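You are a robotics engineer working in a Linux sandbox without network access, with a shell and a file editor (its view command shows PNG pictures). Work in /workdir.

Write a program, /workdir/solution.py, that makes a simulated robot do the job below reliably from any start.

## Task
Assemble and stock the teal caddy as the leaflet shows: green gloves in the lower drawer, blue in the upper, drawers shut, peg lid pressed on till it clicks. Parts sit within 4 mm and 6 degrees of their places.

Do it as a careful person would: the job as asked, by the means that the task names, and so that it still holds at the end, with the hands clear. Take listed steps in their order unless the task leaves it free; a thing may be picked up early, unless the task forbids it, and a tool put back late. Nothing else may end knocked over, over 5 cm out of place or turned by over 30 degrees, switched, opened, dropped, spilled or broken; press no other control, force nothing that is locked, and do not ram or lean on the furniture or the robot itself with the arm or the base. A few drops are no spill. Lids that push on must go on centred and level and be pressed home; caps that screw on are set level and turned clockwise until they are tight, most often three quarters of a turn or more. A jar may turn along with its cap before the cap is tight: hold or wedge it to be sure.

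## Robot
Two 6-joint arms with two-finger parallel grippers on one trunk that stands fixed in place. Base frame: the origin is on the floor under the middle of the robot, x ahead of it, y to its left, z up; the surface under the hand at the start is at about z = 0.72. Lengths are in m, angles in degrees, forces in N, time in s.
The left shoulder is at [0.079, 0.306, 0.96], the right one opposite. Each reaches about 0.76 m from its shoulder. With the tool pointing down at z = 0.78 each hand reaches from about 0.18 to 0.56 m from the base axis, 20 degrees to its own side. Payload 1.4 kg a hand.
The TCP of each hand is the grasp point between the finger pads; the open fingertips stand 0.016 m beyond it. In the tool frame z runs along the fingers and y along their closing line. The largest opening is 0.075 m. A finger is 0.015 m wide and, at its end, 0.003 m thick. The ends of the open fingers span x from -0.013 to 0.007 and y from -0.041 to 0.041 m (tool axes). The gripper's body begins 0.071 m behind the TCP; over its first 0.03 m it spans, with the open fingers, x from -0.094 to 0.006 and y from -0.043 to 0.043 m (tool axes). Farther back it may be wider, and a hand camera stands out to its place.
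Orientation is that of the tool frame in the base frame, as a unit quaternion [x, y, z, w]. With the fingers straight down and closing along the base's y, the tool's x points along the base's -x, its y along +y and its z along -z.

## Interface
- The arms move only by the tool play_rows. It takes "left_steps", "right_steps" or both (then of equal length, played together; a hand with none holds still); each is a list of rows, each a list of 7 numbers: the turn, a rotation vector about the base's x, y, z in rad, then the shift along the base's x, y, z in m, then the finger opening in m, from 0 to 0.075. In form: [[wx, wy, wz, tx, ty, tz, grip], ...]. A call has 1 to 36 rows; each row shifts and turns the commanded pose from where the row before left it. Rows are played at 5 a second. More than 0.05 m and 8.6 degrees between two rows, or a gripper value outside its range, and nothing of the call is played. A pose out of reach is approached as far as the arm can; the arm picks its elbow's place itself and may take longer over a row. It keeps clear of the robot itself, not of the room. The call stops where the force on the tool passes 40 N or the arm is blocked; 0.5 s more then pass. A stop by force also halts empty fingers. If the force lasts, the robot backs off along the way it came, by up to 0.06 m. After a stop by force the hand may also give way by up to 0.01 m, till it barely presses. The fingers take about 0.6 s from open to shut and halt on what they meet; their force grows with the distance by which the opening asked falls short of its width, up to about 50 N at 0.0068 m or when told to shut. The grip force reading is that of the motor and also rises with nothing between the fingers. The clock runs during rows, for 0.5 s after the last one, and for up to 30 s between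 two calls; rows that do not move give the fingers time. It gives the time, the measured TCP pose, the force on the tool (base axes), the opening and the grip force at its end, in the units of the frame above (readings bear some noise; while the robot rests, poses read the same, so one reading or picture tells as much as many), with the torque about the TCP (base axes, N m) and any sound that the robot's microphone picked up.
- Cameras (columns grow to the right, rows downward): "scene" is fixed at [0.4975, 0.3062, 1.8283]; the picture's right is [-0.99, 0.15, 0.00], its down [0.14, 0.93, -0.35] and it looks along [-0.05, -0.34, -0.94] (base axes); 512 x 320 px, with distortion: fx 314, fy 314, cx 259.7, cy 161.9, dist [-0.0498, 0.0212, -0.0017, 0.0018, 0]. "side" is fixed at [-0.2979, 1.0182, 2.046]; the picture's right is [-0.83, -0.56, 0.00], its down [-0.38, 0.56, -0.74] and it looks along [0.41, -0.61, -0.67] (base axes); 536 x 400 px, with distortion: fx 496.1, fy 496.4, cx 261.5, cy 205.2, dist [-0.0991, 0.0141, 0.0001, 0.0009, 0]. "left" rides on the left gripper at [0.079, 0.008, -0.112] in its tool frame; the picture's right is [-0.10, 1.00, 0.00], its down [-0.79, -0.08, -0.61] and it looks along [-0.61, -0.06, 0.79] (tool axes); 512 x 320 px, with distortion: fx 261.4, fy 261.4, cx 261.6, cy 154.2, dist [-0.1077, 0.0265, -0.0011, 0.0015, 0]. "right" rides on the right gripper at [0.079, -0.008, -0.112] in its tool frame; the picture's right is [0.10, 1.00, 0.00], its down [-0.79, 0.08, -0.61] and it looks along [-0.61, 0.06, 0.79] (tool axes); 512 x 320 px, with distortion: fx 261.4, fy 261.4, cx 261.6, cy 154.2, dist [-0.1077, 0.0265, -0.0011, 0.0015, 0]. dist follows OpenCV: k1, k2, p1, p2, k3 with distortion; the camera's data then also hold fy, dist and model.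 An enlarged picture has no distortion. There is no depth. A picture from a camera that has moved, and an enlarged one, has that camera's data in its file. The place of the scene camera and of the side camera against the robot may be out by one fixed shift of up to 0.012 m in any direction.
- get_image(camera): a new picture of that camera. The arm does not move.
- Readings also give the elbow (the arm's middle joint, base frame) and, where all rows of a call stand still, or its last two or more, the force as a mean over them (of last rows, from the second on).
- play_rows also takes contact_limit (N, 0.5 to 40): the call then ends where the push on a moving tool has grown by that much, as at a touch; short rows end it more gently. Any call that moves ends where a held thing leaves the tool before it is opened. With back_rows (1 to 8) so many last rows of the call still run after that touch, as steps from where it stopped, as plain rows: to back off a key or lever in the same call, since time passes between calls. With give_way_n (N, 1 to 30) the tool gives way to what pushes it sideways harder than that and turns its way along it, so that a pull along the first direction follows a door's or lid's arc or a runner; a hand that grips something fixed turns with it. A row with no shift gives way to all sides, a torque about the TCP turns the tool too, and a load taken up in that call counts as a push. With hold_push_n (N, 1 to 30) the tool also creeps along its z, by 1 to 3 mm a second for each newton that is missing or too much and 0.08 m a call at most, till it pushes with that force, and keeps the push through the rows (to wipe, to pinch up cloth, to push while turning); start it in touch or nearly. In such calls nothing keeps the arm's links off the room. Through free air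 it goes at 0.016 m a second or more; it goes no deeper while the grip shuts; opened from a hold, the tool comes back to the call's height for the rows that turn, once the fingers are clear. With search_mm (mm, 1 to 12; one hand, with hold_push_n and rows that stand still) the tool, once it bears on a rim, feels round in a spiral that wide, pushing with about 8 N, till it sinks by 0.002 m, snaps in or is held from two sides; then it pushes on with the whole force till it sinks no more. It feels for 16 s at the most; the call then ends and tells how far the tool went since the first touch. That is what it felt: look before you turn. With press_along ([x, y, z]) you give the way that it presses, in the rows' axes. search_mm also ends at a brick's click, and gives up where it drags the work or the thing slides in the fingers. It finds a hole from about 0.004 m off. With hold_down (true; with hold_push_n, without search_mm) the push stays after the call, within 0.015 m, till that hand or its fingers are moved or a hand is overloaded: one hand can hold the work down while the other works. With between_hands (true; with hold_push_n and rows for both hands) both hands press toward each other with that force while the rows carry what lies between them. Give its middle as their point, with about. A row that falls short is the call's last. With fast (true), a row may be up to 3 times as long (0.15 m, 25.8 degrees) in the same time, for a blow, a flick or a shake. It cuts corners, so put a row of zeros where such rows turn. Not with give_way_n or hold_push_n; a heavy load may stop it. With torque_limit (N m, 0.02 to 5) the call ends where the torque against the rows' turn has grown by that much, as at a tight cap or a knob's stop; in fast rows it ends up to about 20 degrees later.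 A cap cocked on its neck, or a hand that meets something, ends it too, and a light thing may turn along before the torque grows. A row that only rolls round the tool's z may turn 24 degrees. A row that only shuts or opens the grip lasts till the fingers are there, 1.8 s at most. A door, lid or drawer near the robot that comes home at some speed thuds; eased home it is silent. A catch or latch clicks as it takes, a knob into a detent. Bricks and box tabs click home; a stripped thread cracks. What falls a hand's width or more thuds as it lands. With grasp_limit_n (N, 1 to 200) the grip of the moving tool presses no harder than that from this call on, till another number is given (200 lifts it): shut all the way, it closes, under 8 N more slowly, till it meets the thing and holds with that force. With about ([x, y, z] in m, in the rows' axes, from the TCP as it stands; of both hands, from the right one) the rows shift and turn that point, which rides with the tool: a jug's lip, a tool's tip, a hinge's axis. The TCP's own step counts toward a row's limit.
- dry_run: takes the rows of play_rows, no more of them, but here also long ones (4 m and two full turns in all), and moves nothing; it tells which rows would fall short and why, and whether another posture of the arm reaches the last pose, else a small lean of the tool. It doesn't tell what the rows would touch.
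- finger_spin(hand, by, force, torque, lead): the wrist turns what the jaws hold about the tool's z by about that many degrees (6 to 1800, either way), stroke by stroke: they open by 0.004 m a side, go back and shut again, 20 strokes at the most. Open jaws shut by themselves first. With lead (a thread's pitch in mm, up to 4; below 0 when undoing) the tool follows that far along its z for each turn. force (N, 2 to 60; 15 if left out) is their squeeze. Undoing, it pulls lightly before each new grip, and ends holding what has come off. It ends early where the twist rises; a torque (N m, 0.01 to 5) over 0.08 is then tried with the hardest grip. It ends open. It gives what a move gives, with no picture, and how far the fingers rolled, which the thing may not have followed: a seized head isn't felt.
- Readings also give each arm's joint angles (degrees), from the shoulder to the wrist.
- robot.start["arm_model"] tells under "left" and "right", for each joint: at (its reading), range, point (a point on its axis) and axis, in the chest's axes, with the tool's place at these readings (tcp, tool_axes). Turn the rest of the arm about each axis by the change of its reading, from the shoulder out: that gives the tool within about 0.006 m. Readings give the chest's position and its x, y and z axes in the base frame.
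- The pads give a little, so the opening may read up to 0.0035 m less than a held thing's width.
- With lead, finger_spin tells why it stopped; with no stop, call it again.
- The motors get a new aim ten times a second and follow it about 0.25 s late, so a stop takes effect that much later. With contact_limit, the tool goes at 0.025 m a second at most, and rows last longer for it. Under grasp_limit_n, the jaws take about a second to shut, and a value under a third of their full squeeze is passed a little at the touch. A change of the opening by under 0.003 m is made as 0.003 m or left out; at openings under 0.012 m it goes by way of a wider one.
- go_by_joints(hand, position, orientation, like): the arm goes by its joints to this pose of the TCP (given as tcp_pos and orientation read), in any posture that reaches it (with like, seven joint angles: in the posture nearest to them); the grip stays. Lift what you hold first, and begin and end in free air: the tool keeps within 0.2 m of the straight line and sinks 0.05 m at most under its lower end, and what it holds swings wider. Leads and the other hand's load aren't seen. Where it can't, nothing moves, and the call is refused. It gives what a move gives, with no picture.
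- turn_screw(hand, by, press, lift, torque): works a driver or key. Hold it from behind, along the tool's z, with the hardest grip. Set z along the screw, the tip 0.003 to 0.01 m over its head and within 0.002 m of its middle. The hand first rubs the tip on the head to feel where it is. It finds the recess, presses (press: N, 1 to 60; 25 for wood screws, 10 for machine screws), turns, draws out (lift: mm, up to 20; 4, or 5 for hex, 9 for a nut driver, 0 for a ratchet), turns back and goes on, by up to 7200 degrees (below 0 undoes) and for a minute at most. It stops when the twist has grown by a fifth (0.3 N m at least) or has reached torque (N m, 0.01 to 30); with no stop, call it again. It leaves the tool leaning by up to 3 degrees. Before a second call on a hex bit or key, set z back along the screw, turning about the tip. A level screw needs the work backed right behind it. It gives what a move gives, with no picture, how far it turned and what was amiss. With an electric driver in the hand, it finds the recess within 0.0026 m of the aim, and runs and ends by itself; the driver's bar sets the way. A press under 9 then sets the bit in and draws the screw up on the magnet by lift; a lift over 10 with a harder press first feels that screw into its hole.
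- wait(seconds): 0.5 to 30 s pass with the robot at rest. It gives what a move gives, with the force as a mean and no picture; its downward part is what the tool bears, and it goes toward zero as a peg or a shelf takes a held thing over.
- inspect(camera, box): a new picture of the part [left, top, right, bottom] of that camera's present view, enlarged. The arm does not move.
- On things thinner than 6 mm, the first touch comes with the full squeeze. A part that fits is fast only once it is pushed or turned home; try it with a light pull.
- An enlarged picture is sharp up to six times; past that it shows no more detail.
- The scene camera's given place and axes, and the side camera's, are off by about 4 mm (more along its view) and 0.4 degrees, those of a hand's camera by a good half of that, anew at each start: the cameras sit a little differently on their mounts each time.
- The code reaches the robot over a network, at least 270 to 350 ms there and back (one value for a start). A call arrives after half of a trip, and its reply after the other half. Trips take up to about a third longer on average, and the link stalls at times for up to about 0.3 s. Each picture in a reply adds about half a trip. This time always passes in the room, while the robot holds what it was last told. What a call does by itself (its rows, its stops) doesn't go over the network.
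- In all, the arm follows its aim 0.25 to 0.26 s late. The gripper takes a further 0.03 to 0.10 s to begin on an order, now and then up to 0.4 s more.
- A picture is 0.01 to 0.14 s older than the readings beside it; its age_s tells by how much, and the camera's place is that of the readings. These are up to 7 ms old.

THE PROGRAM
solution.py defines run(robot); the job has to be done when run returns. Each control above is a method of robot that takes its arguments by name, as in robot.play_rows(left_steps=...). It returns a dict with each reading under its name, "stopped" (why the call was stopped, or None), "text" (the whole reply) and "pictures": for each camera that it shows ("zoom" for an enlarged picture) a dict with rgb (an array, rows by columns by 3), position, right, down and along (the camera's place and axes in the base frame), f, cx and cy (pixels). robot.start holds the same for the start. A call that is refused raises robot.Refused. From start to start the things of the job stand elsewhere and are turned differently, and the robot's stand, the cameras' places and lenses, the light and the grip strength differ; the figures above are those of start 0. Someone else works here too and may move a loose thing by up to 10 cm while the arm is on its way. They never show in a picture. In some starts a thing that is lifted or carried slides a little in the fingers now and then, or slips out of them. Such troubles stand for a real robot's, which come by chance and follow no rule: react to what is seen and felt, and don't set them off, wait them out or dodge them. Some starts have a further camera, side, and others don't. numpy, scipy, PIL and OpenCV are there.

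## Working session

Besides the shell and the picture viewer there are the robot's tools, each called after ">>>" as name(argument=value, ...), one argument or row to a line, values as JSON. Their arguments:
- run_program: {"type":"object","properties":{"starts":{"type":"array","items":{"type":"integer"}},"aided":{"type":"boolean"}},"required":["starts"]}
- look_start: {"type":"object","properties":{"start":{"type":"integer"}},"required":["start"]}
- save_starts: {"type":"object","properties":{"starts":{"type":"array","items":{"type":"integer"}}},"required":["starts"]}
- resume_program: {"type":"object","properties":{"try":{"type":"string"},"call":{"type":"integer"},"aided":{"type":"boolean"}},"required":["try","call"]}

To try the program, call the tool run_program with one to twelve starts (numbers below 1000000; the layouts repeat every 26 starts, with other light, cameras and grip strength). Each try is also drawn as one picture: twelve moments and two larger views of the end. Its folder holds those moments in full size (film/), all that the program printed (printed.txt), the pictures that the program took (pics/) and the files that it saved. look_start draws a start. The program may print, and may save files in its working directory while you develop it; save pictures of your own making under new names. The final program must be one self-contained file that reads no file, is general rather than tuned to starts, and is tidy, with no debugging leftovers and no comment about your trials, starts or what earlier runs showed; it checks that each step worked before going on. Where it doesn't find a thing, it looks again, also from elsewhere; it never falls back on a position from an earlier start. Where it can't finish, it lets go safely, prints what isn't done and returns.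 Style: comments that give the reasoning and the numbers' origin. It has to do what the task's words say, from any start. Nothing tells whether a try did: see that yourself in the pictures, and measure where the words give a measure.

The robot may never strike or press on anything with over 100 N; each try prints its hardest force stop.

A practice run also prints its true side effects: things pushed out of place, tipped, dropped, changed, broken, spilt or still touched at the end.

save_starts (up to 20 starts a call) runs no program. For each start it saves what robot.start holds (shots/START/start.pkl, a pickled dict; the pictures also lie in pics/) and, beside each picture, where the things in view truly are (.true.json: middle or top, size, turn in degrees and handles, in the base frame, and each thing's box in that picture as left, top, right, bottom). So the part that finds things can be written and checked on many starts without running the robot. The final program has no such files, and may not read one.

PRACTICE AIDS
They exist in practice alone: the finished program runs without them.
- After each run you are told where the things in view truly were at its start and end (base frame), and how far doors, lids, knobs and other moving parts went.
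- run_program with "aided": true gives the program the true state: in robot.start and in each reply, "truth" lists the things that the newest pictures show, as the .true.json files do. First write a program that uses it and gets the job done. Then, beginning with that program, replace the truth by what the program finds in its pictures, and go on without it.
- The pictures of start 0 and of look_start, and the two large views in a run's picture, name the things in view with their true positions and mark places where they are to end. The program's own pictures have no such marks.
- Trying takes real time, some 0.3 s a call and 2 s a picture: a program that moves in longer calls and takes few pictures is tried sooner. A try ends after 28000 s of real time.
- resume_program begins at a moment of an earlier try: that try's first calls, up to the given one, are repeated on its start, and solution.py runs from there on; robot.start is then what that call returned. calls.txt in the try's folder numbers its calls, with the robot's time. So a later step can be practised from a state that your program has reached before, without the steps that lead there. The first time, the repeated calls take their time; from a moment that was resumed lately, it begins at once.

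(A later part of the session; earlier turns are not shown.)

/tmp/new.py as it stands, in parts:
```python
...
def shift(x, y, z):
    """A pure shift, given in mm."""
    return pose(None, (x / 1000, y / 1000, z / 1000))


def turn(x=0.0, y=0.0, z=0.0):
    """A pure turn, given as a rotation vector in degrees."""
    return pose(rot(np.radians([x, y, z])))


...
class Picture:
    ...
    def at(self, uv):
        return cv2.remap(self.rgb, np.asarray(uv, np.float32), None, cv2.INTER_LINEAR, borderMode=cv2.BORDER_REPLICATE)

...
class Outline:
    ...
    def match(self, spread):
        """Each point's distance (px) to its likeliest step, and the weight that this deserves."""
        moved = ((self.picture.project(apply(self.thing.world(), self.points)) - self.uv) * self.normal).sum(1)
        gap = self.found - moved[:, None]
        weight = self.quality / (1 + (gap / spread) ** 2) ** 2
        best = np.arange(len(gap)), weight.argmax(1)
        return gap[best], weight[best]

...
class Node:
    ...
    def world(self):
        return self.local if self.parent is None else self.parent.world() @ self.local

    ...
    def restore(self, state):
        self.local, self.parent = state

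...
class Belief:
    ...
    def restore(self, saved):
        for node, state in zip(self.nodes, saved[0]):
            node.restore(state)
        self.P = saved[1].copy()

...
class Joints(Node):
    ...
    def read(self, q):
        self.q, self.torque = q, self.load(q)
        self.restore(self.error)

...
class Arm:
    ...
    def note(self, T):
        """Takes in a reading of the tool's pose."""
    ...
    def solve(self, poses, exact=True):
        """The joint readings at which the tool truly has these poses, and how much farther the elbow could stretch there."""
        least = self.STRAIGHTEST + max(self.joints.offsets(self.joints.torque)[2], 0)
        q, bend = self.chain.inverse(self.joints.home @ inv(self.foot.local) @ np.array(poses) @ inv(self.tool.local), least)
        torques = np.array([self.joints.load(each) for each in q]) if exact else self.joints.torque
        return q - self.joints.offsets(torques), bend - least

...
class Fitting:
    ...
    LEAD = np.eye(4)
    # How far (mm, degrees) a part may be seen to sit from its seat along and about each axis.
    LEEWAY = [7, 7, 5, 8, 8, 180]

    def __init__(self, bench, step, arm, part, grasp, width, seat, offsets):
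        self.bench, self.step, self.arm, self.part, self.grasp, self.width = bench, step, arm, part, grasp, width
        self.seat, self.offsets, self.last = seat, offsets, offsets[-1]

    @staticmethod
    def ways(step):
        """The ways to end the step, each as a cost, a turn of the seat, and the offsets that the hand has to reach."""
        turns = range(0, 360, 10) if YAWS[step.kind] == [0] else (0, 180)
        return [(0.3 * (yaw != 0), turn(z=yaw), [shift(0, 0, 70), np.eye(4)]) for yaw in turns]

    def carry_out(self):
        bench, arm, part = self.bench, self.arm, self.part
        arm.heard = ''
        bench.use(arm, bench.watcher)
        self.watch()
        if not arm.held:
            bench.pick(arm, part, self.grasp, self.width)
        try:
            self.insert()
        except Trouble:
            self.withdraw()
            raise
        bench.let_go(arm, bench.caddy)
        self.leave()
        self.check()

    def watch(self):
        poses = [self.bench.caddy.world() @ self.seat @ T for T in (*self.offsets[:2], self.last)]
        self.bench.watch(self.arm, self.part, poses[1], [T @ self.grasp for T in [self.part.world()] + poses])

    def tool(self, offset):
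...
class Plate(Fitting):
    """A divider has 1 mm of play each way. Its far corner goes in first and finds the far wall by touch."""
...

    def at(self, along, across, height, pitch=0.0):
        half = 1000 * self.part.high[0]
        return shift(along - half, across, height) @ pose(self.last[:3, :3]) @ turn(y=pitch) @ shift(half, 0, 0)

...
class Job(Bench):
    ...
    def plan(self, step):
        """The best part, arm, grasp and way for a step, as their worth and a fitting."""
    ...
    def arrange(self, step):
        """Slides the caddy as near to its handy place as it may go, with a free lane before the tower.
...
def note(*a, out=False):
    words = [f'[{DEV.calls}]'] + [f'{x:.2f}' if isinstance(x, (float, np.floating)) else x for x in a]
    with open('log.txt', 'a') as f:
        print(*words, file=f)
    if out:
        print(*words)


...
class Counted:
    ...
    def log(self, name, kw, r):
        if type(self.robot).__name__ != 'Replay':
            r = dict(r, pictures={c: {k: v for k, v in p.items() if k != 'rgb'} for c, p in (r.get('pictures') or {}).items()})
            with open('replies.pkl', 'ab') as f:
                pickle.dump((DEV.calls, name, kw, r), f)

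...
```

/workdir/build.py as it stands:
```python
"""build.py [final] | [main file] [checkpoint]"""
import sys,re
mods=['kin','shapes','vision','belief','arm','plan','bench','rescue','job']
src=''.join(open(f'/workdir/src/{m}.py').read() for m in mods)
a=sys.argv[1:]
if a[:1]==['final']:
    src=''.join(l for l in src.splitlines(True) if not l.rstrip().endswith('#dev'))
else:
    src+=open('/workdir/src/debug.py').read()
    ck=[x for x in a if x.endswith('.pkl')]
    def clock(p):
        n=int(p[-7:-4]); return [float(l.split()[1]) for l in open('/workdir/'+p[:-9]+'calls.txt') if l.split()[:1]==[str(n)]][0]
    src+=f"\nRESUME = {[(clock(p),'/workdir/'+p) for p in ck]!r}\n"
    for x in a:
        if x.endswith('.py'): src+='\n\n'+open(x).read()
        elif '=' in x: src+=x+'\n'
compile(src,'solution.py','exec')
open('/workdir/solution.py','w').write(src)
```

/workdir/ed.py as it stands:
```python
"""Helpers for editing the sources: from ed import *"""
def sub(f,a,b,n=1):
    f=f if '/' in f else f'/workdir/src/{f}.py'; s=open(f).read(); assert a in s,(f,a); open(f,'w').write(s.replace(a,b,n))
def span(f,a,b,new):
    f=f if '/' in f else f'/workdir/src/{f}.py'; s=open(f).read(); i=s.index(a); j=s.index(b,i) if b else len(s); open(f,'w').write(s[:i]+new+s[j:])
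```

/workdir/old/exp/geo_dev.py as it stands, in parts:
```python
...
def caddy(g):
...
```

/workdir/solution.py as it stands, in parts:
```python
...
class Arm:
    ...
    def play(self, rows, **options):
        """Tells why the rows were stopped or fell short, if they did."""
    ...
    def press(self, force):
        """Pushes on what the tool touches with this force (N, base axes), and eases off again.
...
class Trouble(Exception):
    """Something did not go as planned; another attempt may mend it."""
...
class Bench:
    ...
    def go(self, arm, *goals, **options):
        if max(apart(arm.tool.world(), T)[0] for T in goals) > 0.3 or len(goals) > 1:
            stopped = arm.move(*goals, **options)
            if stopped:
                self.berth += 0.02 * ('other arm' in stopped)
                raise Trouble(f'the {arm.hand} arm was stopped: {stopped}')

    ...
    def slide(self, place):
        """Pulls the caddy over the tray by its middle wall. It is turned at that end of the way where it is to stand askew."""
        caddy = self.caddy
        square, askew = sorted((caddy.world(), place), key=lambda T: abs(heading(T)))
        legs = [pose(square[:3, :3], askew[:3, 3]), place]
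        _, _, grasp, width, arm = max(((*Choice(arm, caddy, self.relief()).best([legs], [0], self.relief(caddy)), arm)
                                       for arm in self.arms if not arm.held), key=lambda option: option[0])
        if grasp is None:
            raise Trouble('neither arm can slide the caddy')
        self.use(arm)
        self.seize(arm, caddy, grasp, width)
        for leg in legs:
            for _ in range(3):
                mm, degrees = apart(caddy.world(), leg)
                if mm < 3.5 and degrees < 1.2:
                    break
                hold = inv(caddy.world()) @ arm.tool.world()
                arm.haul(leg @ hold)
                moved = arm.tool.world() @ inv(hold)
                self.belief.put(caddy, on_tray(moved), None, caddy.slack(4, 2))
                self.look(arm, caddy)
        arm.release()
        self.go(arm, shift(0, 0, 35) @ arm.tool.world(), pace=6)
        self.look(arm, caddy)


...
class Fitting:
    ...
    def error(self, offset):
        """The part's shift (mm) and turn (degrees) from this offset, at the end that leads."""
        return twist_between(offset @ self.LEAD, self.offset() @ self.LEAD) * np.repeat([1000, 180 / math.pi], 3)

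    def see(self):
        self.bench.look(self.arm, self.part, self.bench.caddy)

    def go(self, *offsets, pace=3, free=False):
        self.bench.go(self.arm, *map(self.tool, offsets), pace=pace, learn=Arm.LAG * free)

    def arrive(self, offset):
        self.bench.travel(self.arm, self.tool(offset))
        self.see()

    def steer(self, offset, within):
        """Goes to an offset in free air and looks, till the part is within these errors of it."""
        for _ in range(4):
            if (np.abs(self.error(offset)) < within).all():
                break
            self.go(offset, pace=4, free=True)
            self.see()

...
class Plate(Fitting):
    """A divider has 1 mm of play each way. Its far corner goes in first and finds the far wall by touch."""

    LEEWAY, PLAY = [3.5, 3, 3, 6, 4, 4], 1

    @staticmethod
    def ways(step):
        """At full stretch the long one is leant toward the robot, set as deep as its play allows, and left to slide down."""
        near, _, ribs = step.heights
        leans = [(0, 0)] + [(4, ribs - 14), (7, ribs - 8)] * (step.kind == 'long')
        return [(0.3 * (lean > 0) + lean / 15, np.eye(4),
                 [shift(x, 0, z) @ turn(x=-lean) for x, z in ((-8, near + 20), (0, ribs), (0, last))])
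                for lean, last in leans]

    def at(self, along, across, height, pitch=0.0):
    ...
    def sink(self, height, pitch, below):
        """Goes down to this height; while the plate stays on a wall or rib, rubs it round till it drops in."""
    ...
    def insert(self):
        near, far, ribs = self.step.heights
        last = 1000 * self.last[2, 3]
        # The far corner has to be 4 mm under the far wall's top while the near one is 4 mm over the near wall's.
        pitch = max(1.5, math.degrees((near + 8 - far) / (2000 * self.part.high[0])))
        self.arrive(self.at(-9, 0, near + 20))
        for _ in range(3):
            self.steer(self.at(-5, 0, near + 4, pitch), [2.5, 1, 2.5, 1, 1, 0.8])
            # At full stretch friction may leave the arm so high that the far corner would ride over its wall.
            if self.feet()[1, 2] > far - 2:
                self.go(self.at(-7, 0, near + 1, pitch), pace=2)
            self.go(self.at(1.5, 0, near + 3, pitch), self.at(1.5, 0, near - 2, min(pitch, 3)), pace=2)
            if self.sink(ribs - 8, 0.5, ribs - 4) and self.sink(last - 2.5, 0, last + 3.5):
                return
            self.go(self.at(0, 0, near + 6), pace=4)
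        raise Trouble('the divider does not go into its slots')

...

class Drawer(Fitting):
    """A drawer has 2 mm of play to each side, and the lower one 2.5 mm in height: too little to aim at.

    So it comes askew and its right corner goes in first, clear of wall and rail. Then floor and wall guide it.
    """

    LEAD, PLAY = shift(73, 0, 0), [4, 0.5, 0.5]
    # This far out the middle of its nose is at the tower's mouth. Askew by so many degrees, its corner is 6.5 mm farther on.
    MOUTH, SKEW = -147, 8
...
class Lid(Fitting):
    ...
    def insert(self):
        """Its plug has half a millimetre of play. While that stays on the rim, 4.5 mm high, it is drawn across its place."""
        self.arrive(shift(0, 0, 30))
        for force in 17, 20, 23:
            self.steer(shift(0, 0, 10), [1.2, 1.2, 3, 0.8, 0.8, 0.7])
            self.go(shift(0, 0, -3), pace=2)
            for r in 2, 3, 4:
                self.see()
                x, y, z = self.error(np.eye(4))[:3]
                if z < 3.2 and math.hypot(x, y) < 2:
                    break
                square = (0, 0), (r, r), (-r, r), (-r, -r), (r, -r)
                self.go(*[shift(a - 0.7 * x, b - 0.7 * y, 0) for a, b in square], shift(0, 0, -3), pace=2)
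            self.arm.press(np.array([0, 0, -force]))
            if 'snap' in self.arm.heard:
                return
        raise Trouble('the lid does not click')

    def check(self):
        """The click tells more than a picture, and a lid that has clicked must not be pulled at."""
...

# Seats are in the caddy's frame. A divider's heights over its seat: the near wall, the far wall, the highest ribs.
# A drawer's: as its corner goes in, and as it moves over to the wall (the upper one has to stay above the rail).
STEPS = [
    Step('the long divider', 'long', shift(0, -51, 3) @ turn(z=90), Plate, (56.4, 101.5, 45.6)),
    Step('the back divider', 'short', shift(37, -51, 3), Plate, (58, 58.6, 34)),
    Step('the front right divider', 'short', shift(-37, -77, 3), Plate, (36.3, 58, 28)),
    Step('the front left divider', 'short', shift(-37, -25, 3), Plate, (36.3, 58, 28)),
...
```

```bash
cd /workdir && python3 - <<'EOF'
from ed import *
span('job','''    @staticmethod
    def ways(step):
        """At full stretch the long one''','''    def at(self, along''','''    @staticmethod
    def ways(step):
        """At full stretch the long one is leant toward the robot, set as deep as its play allows, and left to slide down.

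        Pitching takes reach, so a place and grasp that leave none for it are the last resort.
        """
        near, _, ribs = step.heights
        options = [(0, 0, 0, Plate.PITCH), (1, 0, 0, 0)] if Plate.is_level(step) else [(0, 0, 0, 0)]
        options += [(0.3 + lean / 15, lean, ribs - depth, 0) for lean, depth in ((4, 14), (7, 8))] * (step.kind == 'long')
        return [(cost, np.eye(4), [shift(x, 0, z) @ turn(x=-lean) @ turn(y=angle)
                                   for x, z, angle in ((-8, near + 20, 0), (0, ribs, 0), (0, near, pitch), (0, last, 0))])
                for cost, lean, last, pitch in options]

    @staticmethod
    def is_level(step):
        near, far, _ = step.heights
        return far < near + 8

''')
sub('job','''    LEEWAY, PLAY = [3.5, 3, 3, 6, 4, 4], 1
''','''    LEEWAY, PLAY = [3.5, 3, 3, 6, 4, 4], 1
    # Between walls of one height, so many degrees bring a short divider's far corner 7 mm under the far wall's top.
    PITCH = 6
''')
EOF
cat > t/none.py <<'EOF'
EOF
cat > bdplan.py <<'EOF'
import sys,glob,re,types,os,pickle,numpy as np
src=open(sys.argv[1]).read()
ns={'__name__':'sol'}; exec(compile(src,'sol','exec'),ns)
os.makedirs('/tmp/rp',exist_ok=True)
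ns['note']=lambda *a,out=False: None
from multiprocessing import Pool
def one(d):
    n=[int(re.match(r'\[(\d+)\]',l).group(1)) for l in open(d+'/log.txt') if 'checkpoint the back divider' in l]
    if not n: return ''
    job=ns['load_job'](f'{d}/ck{n[0]:03d}.pkl',types.SimpleNamespace(Refused=KeyError))
    def slide(place): job.caddy.restore((place,None))
    job.slide=slide
    out=[]
    for k in 1,2:
        step=ns['STEPS'][k]
        job.arrange(step); v,f=job.plan(step)
        if f is None: out.append('NONE'); continue
        T=job.caddy.world()@f.seat@f.at(1.5,0,step.heights[0]-1,6 if k==1 else 1.5)@f.grasp
        sp=np.degrees(f.arm.solve([T])[1][0])
        g=f.grasp
        out.append(f"caddy {np.round(1000*job.caddy.world()[:2,3])} v {v:.2f} at {1000*g[0,3]:.0f} tilt {np.degrees(np.arccos(-g[2,2])):.0f} spare {sp:.0f}")
    return d[-12:]+' '+' | '.join(out)
with Pool(8) as p:
    for l in p.imap(one,sorted(glob.glob('/workdir/runs/046_*')+glob.glob('/workdir/runs/042_*')+glob.glob('/workdir/runs/041_*'))): print(l,flush=True)
EOF
nproc; python3 build.py t/none.py && cp solution.py /tmp/new.py && mv src src_new && cp -r src_047 src && python3 build.py t/none.py && cp solution.py /tmp/old.py && rm -rf src && mv src_new src && cp final_047.py solution.py && export OMP_NUM_THREADS=1 OPENBLAS_NUM_THREADS=1 && time (python3 bdplan.py /tmp/old.py > /tmp/old.txt; python3 bdplan.py /tmp/new.py > /tmp/new.txt); paste -d'\n' /tmp/old.txt /tmp/new.txt
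```

```text
2
Still running in the background as job /tmp/bash_jobs.1000/e0a8636e2320 (pid 17786).
```

```bash
cat /tmp/old.txt; echo; cat /tmp/new.txt; cat /tmp/bash_jobs.1000/e0a8636e2320/stderr; top -bn1 | head -15; free -m
```

```text
041_start261 caddy [ 582. -101.] v 1.34 at -5 tilt 30 spare -4 | caddy [ 582. -101.] v 1.39 at -5 tilt 15 spare 32
041_start262 caddy [ 631. -151.] v 1.22 at -5 tilt 40 spare 4 | caddy [ 631. -151.] v 1.37 at -5 tilt 20 spare 21
041_start263 caddy [ 567. -103.] v 1.35 at -5 tilt 30 spare 18 | caddy [ 567. -103.] v 1.40 at -5 tilt 10 spare 31
041_start264 caddy [578. -54.] v 1.30 at 5 tilt 35 spare 1 | caddy [578. -54.] v 1.39 at -5 tilt 15 spare 28
041_start265 caddy [576. -26.] v 1.29 at 5 tilt 40 spare 11 | caddy [576. -26.] v 1.38 at -5 tilt 20 spare 33
041_start266 caddy [ 631. -104.] v 1.22 at -5 tilt 40 spare 4 | caddy [ 631. -104.] v 1.38 at -5 tilt 20 spare 22
041_start267 caddy [635. -29.] v 0.78 at -5 tilt 45 spare -19 | caddy [635. -29.] v 1.35 at -5 tilt 30 spare 26
041_start268 caddy [626. -32.] v 0.81 at -5 tilt 45 spare -2 | caddy [626. -32.] v 1.35 at -5 tilt 30 spare 34
041_start269 caddy [574. -24.] v 1.29 at 5 tilt 40 spare 14 | caddy [574. -24.] v 1.39 at -5 tilt 15 spare 23
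041_start270 caddy [570. -16.] v 1.29 at 5 tilt 40 spare 8 | caddy [570. -16.] v 1.38 at -5 tilt 20 spare 32
041_start271 caddy [ 584. -102.] v 1.30 at 5 tilt 35 spare 10 | caddy [ 584. -102.] v 1.39 at -5 tilt 15 spare 31
041_start272 caddy [563. -16.] v 1.29 at 5 tilt 40 spare 16 | caddy [563. -16.] v 1.39 at -5 tilt 15 spare 25
042_start188 caddy [ 633. -107.] v 1.22 at -5 tilt 40 spare 2 | caddy [ 633. -107.] v 1.37 at -5 tilt 20 spare 21
042_start192 caddy [570. -11.] v 1.29 at 5 tilt 40 spare 7 | caddy [570. -11.] v 1.38 at -5 tilt 20 spare 31
042_start209 caddy [ 581. -101.] v 1.34 at -5 tilt 30 spare -4 | caddy [ 581. -101.] v 1.39 at -5 tilt 15 spare 33
042_start213 caddy [580. -32.] v 1.29 at 5 tilt 40 spare 11 | caddy [580. -32.] v 1.38 at -5 tilt 20 spare 33
042_start215 caddy [631. -33.] v 1.15 at 5 tilt 50 spare 2 | caddy [631. -33.] v 1.35 at -5 tilt 30 spare 30
042_start217 caddy [574. -24.] v 1.29 at 5 tilt 40 spare 12 | caddy [574. -24.] v 1.38 at -5 tilt 15 spare 22
042_start232 caddy [576. -26.] v 1.29 at 5 tilt 40 spare 18 | caddy [576. -26.] v 1.39 at -5 tilt 15 spare 26
042_start238 caddy [576. -54.] v 1.30 at 5 tilt 35 spare 3 | caddy [576. -54.] v 1.39 at -5 tilt 15 spare 29
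046_start273 caddy [ 569. -153.] v 1.36 at -5 tilt 25 spare -1 | caddy [ 569. -153.] v 1.40 at -5 tilt 10 spare 32
046_start274 caddy [560. -19.] v 1.29 at 5 tilt 40 spare 19 | caddy [560. -19.] v 1.39 at -5 tilt 15 spare 27
046_start275 caddy [584. -53.] v 1.29 at 5 tilt 40 spare 17 | caddy [584. -53.] v 1.39 at -5 tilt 15 spare 25
046_start276 caddy [599. -29.] v 1.22 at -5 tilt 40 spare 7 | caddy [599. -29.] v 1.38 at -5 tilt 20 spare 25
046_start277 caddy [ 627. -109.] v 1.22 at -5 tilt 40 spare 1 | caddy [ 627. -109.] v 1.36 at -5 tilt 25 spare 34
046_start278 caddy [569. -51.] v 1.35 at -5 tilt 30 spare 3 | caddy [569. -51.] v 1.40 at -5 tilt 10 spare 24
046_start279 caddy [ 632. -109.] v 1.22 at -5 tilt 40 spare 1 | caddy [ 632. -109.] v 1.36 at -5 tilt 25 spare 33
046_start280 caddy [580. -29.] v 1.29 at 5 tilt 40 spare 6 | caddy [580. -29.] v 1.38 at -5 tilt 20 spare 30
046_start281 caddy [568. -29.] v 1.30 at 5 tilt 35 spare 2 | caddy [568. -29.] v 1.39 at -5 tilt 15 spare 29
046_start282 caddy [627. -31.] v 0.80 at -5 tilt 45 spare -16 | caddy [627. -31.] v 1.35 at -5 tilt 30 spare 31
046_start283 caddy [621. -34.] v 1.16 at 5 tilt 50 spare 11 | caddy [633. -30.] v 1.35 at -5 tilt 30 spare 27
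046_start284 caddy [585. -30.] v 1.29 at 5 tilt 40 spare 10 | caddy [585. -30.] v 1.38 at -5 tilt 20 spare 33

041_start261 caddy [ 582. -101.] v 1.28 at 5 tilt 40 spare 27 | caddy [ 582. -101.] v 1.39 at -5 tilt 15 spare 32
041_start262 caddy [ 623. -183.] v 0.92 at -5 tilt 40 spare 18 | caddy [ 631. -151.] v 1.36 at -5 tilt 25 spare 34
041_start263 caddy [ 567. -103.] v 1.29 at 5 tilt 40 spare 37 | caddy [ 567. -103.] v 1.40 at -5 tilt 10 spare 31
041_start264 caddy [578. -54.] v 1.21 at -5 tilt 40 spare 27 | caddy [578. -54.] v 1.39 at -5 tilt 15 spare 28
041_start265 caddy [576. -26.] v 0.95 at -5 tilt 40 spare 18 | caddy [576. -26.] v 1.38 at -5 tilt 20 spare 33
041_start266 caddy [ 619. -136.] v 1.08 at -5 tilt 40 spare 22 | caddy [ 631. -104.] v 1.36 at -5 tilt 25 spare 35
041_start267 caddy [635. -29.] v 0.72 at 5 tilt 55 spare 16 | caddy [635. -29.] v 1.35 at -5 tilt 30 spare 26
041_start268 caddy [626. -32.] v 0.75 at 5 tilt 55 spare 25 | caddy [626. -32.] v 1.35 at -5 tilt 30 spare 34
041_start269 caddy [574. -24.] v 0.80 at -5 tilt 40 spare 21 | caddy [574. -24.] v 1.39 at -5 tilt 15 spare 23
041_start270 caddy [570. -16.] v 1.16 at 5 tilt 50 spare 35 | caddy [570. -16.] v 1.38 at -5 tilt 20 spare 32
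041_start271 caddy [ 584. -102.] v 1.23 at 5 tilt 40 spare 26 | caddy [ 584. -102.] v 1.39 at -5 tilt 15 spare 31
041_start272 caddy [563. -16.] v 1.28 at 5 tilt 45 spare 29 | caddy [563. -16.] v 1.39 at -5 tilt 15 spare 25
042_start188 caddy [ 621. -139.] v 1.05 at -5 tilt 40 spare 21 | caddy [ 633. -107.] v 1.36 at -5 tilt 25 spare 34
042_start192 caddy [570. -11.] v 1.16 at 5 tilt 50 spare 35 | caddy [570. -11.] v 1.38 at -5 tilt 20 spare 31
042_start209 caddy [ 581. -101.] v 1.29 at 5 tilt 40 spare 28 | caddy [ 581. -101.] v 1.39 at -5 tilt 15 spare 33
042_start213 caddy [580. -32.] v 0.97 at -5 tilt 40 spare 19 | caddy [580. -32.] v 1.38 at -5 tilt 20 spare 33
042_start215 caddy [627. -33.] v 0.74 at 5 tilt 55 spare 23 | caddy [639. -29.] v 1.35 at -5 tilt 30 spare 24
042_start217 caddy [574. -24.] v 0.98 at -5 tilt 40 spare 19 | caddy [574. -24.] v 1.38 at -5 tilt 20 spare 34
042_start232 caddy [576. -26.] v 1.18 at -5 tilt 40 spare 24 | caddy [576. -26.] v 1.39 at -5 tilt 15 spare 26
042_start238 caddy [576. -54.] v 1.22 at -5 tilt 40 spare 28 | caddy [576. -54.] v 1.39 at -5 tilt 15 spare 29
046_start273 caddy [ 569. -153.] v 1.30 at 5 tilt 35 spare 28 | caddy [ 569. -153.] v 1.40 at -5 tilt 10 spare 32
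046_start274 caddy [560. -19.] v 1.28 at 5 tilt 45 spare 31 | caddy [560. -19.] v 1.39 at -5 tilt 15 spare 27
046_start275 caddy [584. -53.] v 1.16 at -5 tilt 40 spare 24 | caddy [584. -53.] v 1.39 at -5 tilt 15 spare 25
046_start276 caddy [587. -37.] v 1.00 at -5 tilt 40 spare 20 | caddy [599. -29.] v 1.38 at -5 tilt 20 spare 25
046_start277 caddy [ 615. -137.] v 1.00 at -5 tilt 40 spare 20 | caddy [ 627. -109.] v 1.36 at -5 tilt 25 spare 34
046_start278 caddy [569. -51.] v 1.29 at 5 tilt 40 spare 29 | caddy [569. -51.] v 1.40 at -5 tilt 10 spare 24
046_start279 caddy [ 620. -137.] v 0.98 at -5 tilt 40 spare 19 | caddy [ 632. -109.] v 1.36 at -5 tilt 25 spare 33
046_start280 caddy [580. -29.] v 0.82 at -5 tilt 45 spare 28 | caddy [580. -29.] v 1.38 at -5 tilt 20 spare 30
046_start281 caddy [568. -29.] v 1.28 at 5 tilt 45 spare 33 | caddy [568. -29.] v 1.39 at -5 tilt 15 spare 29
046_start282 caddy [627. -31.] v 0.74 at 5 tilt 55 spare 21 | caddy [627. -31.] v 1.35 at -5 tilt 30 spare 31
046_start283 caddy [621. -34.] v 0.75 at 5 tilt 55 spare 25 | caddy [633. -30.] v 1.35 at -5 tilt 30 spare 27
046_start284 caddy [585. -30.] v 0.94 at -5 tilt 40 spare 18 | caddy [585. -30.] v 1.38 at -5 tilt 20 spare 33

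real	9m40.819s
user	18m40.415s
sys	0m5.159s
top - 09:13:50 up 20:49,  0 users,  load average: 5.79, 6.36, 3.71
Tasks: 80 total, 2 running, 78 sleep, 0 d-sleep, 0 stopped, 0 zombie
%Cpu(s):  0.0 us,  4.7 sy,  0.0 ni, 93.0 id,  0.0 wa,  0.0 hi,  0.0 si,  2.3 st 
MiB Mem :   3984.7 total,   3333.5 free,    423.4 used,    523.6 buff/cache     
MiB Swap:      0.0 total,      0.0 free,      0.0 used.   3561.3 avail Mem 

  PID USER      PR  NI    VIRT    RES    SHR S  %CPU  %MEM     TIME+ COMMAND
    1 root      10 -10   69896  15916   9888 S   0.0   0.4   7:12.56 process_a+
    2 root      20   0       0      0      0 S   0.0   0.0   0:00.03 kthreadd
    3 root      20   0       0      0      0 S   0.0   0.0   0:00.00 pool_work+
    4 root       0 -20       0      0      0 I   0.0   0.0   0:00.00 kworker/R+
    5 root       0 -20       0      0      0 I   0.0   0.0   0:00.00 kworker/R+
    6 root       0 -20       0      0      0 I   0.0   0.0   0:00.00 kworker/R+
    7 root       0 -20       0      0      0 I   0.0   0.0   0:00.00 kworker/R+
    8 root       0 -20       0      0      0 I   0.0   0.0   0:00.00 kworker/R+
               total        used        free      shared  buff/cache   available
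Mem:            3984         423        3333          13         523        3561
Swap:              0           0           0
```

```bash
cd /workdir && rm -rf src && cp -r src_047 src && grep -n "heights\|\.slide(\|Plate" src/*.py | cut -c1-150 && python3 - <<'EOF'
from ed import *
sub('job','''    LEEWAY, PLAY = [3.5, 3, 3, 6, 4, 4], 1
''','''    LEEWAY, PLAY = [3.5, 3, 3, 6, 4, 4], 1
    # On its way to the far wall it is pitched by so many degrees, with its near corner so many mm over the near wall.
    PITCH, OVER = 1.5, 3
''')
sub('job',"        near, _, ribs = step.heights\n","        near, ribs = step.heights\n")
span('job','''        near, far, ribs = self.step.heights
''','''            if self.sink(ribs - 8''','''        near, ribs = self.step.heights
        last, over = 1000 * self.last[2, 3], near + self.OVER
        self.arrive(self.at(-9, 0, near + 20))
        for _ in range(3):
            self.steer(self.at(-5, 0, near + 4, self.PITCH), [2.5, 1, 2.5, 1, 1, 0.8])
            self.go(*[self.at(along, 0, height, self.PITCH) for along, height in ((-5.5, over), (1.5, over), (1.5, over - 5))], pace=2)
''')
sub('job','''class Drawer(Fitting):''','''class BackPlate(Plate):
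    """Its walls are of one height, so only the pitch brings the far corner under the far wall's top: 7 mm at 6 degrees.

    Friction may leave the arm 5 mm high. So the plate is led low and may brush the near wall, lest it ride over the far one.
    """

    PITCH, OVER = 6, -1

    @classmethod
    def ways(cls, step):
        """The pitch takes reach, so a place and a grasp that leave none for it are the last resort."""
        _, S, (high, low, last) = Plate.ways(step)[0]
        return [(cost, S, [high, low, shift(0, 0, step.heights[0]) @ turn(y=pitch), last])
                for cost, pitch in ((0, cls.PITCH), (1, 0))]


class Drawer(Fitting):''')
sub('job',"A divider's heights over its seat: the near wall, the far wall, the highest ribs.","A divider's heights over its seat: the near wall and the highest ribs.")
sub('job',"Plate, (56.4, 101.5, 45.6))","Plate, (56.4, 45.6))")
sub('job',"Plate, (58, 58.6, 34))","BackPlate, (58, 34))")
sub('job',"Plate, (36.3, 58, 28))","Plate, (36.3, 28))",2)
span('job','''        """Its plug has half a millimetre of play.''','''            self.arm.press(''','''        """Its plug has half a millimetre of play. While that stays on the rim, 4.5 mm high, it is drawn across its place.

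        As the rim takes the load, the soft wrist swings the lid some 4 mm the way that the fingers point, so it is aimed short.
        """
        self.arrive(shift(0, 0, 30))
        for force in 17, 20, 23:
            aside = -2 * self.grasp[:2, 2]
            self.steer(shift(*aside, 10), [1.2, 1.2, 3, 0.8, 0.8, 0.7])
            self.go(shift(*aside, -3), pace=2)
            for r in 2, 3, 4:
                self.see()
                x, y, z = self.error(np.eye(4))[:3]
                if z < 3.2 and math.hypot(x, y) < 2:
                    break
                aside = np.clip(aside - (0.6 * x, 0.6 * y), -6, 6)
                square = aside + [(0, 0), (r, r), (-r, r), (-r, -r), (r, -r)]
                self.go(*[shift(*corner, 0) for corner in square], shift(*aside, -3), pace=2)
''')
sub('bench','''        """Pulls the caddy over the tray by its middle wall. It is turned at that end of the way where it is to stand askew."""''',
'''        """Pulls the caddy over the tray by its middle wall. It is turned at that end of the way where it is to stand askew.

        If no free hand reaches it, it stays, and the step is tried there.
        """''')
sub('bench',"            raise Trouble('neither arm can slide the caddy')\n","            return\n")
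EOF
diff -r src_047 src; python3 build.py final && awk 'length>135' solution.py; python3 -m pyflakes solution.py 2>/dev/null | head
```

```text
src/job.py:140:class Plate(Fitting):
src/job.py:148:        near, _, ribs = step.heights
src/job.py:180:        near, far, ribs = self.step.heights
src/job.py:197:        near = self.step.heights[0]
src/job.py:233:        lift, rest = self.step.heights
src/job.py:303:    def __init__(self, name, kind, seat, fitting=Fitting, heights=()):
src/job.py:304:        self.name, self.kind, self.seat, self.fitting, self.heights = name, kind, seat, fitting, heights
src/job.py:307:# Seats are in the caddy's frame. A divider's heights over its seat: the near wall, the far wall, the highest ribs.
src/job.py:310:    Step('the long divider', 'long', shift(0, -51, 3) @ turn(z=90), Plate, (56.4, 101.5, 45.6)),
src/job.py:311:    Step('the back divider', 'short', shift(37, -51, 3), Plate, (58, 58.6, 34)),
src/job.py:312:    Step('the front right divider', 'short', shift(-37, -77, 3), Plate, (36.3, 58, 28)),
src/job.py:313:    Step('the front left divider', 'short', shift(-37, -25, 3), Plate, (36.3, 58, 28)),
src/job.py:423:            self.slide(place)
diff -r src_047/bench.py src/bench.py
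387c387,390
<         """Pulls the caddy over the tray by its middle wall. It is turned at that end of the way where it is to stand askew."""
---
>         """Pulls the caddy over the tray by its middle wall. It is turned at that end of the way where it is to stand askew.
> 
>         If no free hand reaches it, it stays, and the step is tried there.
>         """
394c397
<             raise Trouble('neither arm can slide the caddy')
---
>             return
diff -r src_047/job.py src/job.py
143a144,145
>     # On its way to the far wall it is pitched by so many degrees, with its near corner so many mm over the near wall.
>     PITCH, OVER = 1.5, 3
148c150
<         near, _, ribs = step.heights
---
>         near, ribs = step.heights
180,183c182,183
<         near, far, ribs = self.step.heights
<         last = 1000 * self.last[2, 3]
<         # The far corner has to be 4 mm under the far wall's top while the near one is 4 mm over the near wall's.
<         pitch = max(1.5, math.degrees((near + 8 - far) / (2000 * self.part.high[0])))
---
>         near, ribs = self.step.heights
>         last, over = 1000 * self.last[2, 3], near + self.OVER
186,190c186,187
<             self.steer(self.at(-5, 0, near + 4, pitch), [2.5, 1, 2.5, 1, 1, 0.8])
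<             # At full stretch friction may leave the arm so high that the far corner would ride over its wall.
<             if self.feet()[1, 2] > far - 2:
<                 self.go(self.at(-7, 0, near + 1, pitch), pace=2)
<             self.go(self.at(1.5, 0, near + 3, pitch), self.at(1.5, 0, near - 2, min(pitch, 3)), pace=2)
---
>             self.steer(self.at(-5, 0, near + 4, self.PITCH), [2.5, 1, 2.5, 1, 1, 0.8])
>             self.go(*[self.at(along, 0, height, self.PITCH) for along, height in ((-5.5, over), (1.5, over), (1.5, over - 5))], pace=2)
201a199,214
> class BackPlate(Plate):
>     """Its walls are of one height, so only the pitch brings the far corner under the far wall's top: 7 mm at 6 degrees.
> 
>     Friction may leave the arm 5 mm high. So the plate is led low and may brush the near wall, lest it ride over the far one.
>     """
> 
>     PITCH, OVER = 6, -1
> 
>     @classmethod
>     def ways(cls, step):
>         """The pitch takes reach, so a place and a grasp that leave none for it are the last resort."""
>         _, S, (high, low, last) = Plate.ways(step)[0]
>         return [(cost, S, [high, low, shift(0, 0, step.heights[0]) @ turn(y=pitch), last])
>                 for cost, pitch in ((0, cls.PITCH), (1, 0))]
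> 
> 
275c288,291
<         """Its plug has half a millimetre of play. While that stays on the rim, 4.5 mm high, it is drawn across its place."""
---
>         """Its plug has half a millimetre of play. While that stays on the rim, 4.5 mm high, it is drawn across its place.
> 
>         As the rim takes the load, the soft wrist swings the lid some 4 mm the way that the fingers point, so it is aimed short.
>         """
278,279c294,296
<             self.steer(shift(0, 0, 10), [1.2, 1.2, 3, 0.8, 0.8, 0.7])
<             self.go(shift(0, 0, -3), pace=2)
---
>             aside = -2 * self.grasp[:2, 2]
>             self.steer(shift(*aside, 10), [1.2, 1.2, 3, 0.8, 0.8, 0.7])
>             self.go(shift(*aside, -3), pace=2)
285,286c302,304
<                 square = (0, 0), (r, r), (-r, r), (-r, -r), (r, -r)
<                 self.go(*[shift(a - 0.7 * x, b - 0.7 * y, 0) for a, b in square], shift(0, 0, -3), pace=2)
---
>                 aside = np.clip(aside - (0.6 * x, 0.6 * y), -6, 6)
>                 square = aside + [(0, 0), (r, r), (-r, r), (-r, -r), (r, -r)]
>                 self.go(*[shift(*corner, 0) for corner in square], shift(*aside, -3), pace=2)
307c325
< # Seats are in the caddy's frame. A divider's heights over its seat: the near wall, the far wall, the highest ribs.
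---
> # Seats are in the caddy's frame. A divider's heights over its seat: the near wall and the highest ribs.
310,313c328,331
<     Step('the long divider', 'long', shift(0, -51, 3) @ turn(z=90), Plate, (56.4, 101.5, 45.6)),
<     Step('the back divider', 'short', shift(37, -51, 3), Plate, (58, 58.6, 34)),
<     Step('the front right divider', 'short', shift(-37, -77, 3), Plate, (36.3, 58, 28)),
<     Step('the front left divider', 'short', shift(-37, -25, 3), Plate, (36.3, 58, 28)),
---
>     Step('the long divider', 'long', shift(0, -51, 3) @ turn(z=90), Plate, (56.4, 45.6)),
>     Step('the back divider', 'short', shift(37, -51, 3), BackPlate, (58, 34)),
>     Step('the front right divider', 'short', shift(-37, -77, 3), Plate, (36.3, 28)),
>     Step('the front left divider', 'short', shift(-37, -25, 3), Plate, (36.3, 28)),
```

```bash
cd /workdir && python3 - <<'EOF'
from ed import *
sub('job','''            self.go(*[self.at(along, 0, height, self.PITCH) for along, height in ((-5.5, over), (1.5, over), (1.5, over - 5))], pace=2)
''','''            path = (-5.5, over), (1.5, over), (1.5, over - 5)
            self.go(*[self.at(along, 0, height, self.PITCH) for along, height in path], pace=2)
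''')
EOF
python3 build.py t/none.py && cp solution.py /tmp/new.py && python3 build.py final && cp solution.py final_049.py && cp -r src src_049 && sed -i "s#sorted(glob.glob('/workdir/runs/046_\*')+glob.glob('/workdir/runs/042_\*')+glob.glob('/workdir/runs/041_\*'))#['/workdir/runs/046_start279','/workdir/runs/046_start282']#; s/Pool(8)/Pool(2)/" bdplan.py && OMP_NUM_THREADS=1 timeout 100 python3 bdplan.py /tmp/new.py; grep -c "#dev\|note(" solution.py; grep -n "note(" solution.py
```

```text
046_start279 caddy [ 620. -137.] v 0.98 at -5 tilt 40 spare 19 | caddy [ 632. -109.] v 1.36 at -5 tilt 25 spare 33
046_start282 caddy [627. -31.] v 0.74 at 5 tilt 55 spare 21 | caddy [627. -31.] v 1.35 at -5 tilt 30 spare 31
3
947:    def note(self, T):
965:        self.note(camera_pose(data) @ inv(self.mount))
1009:        self.note(reading)
```

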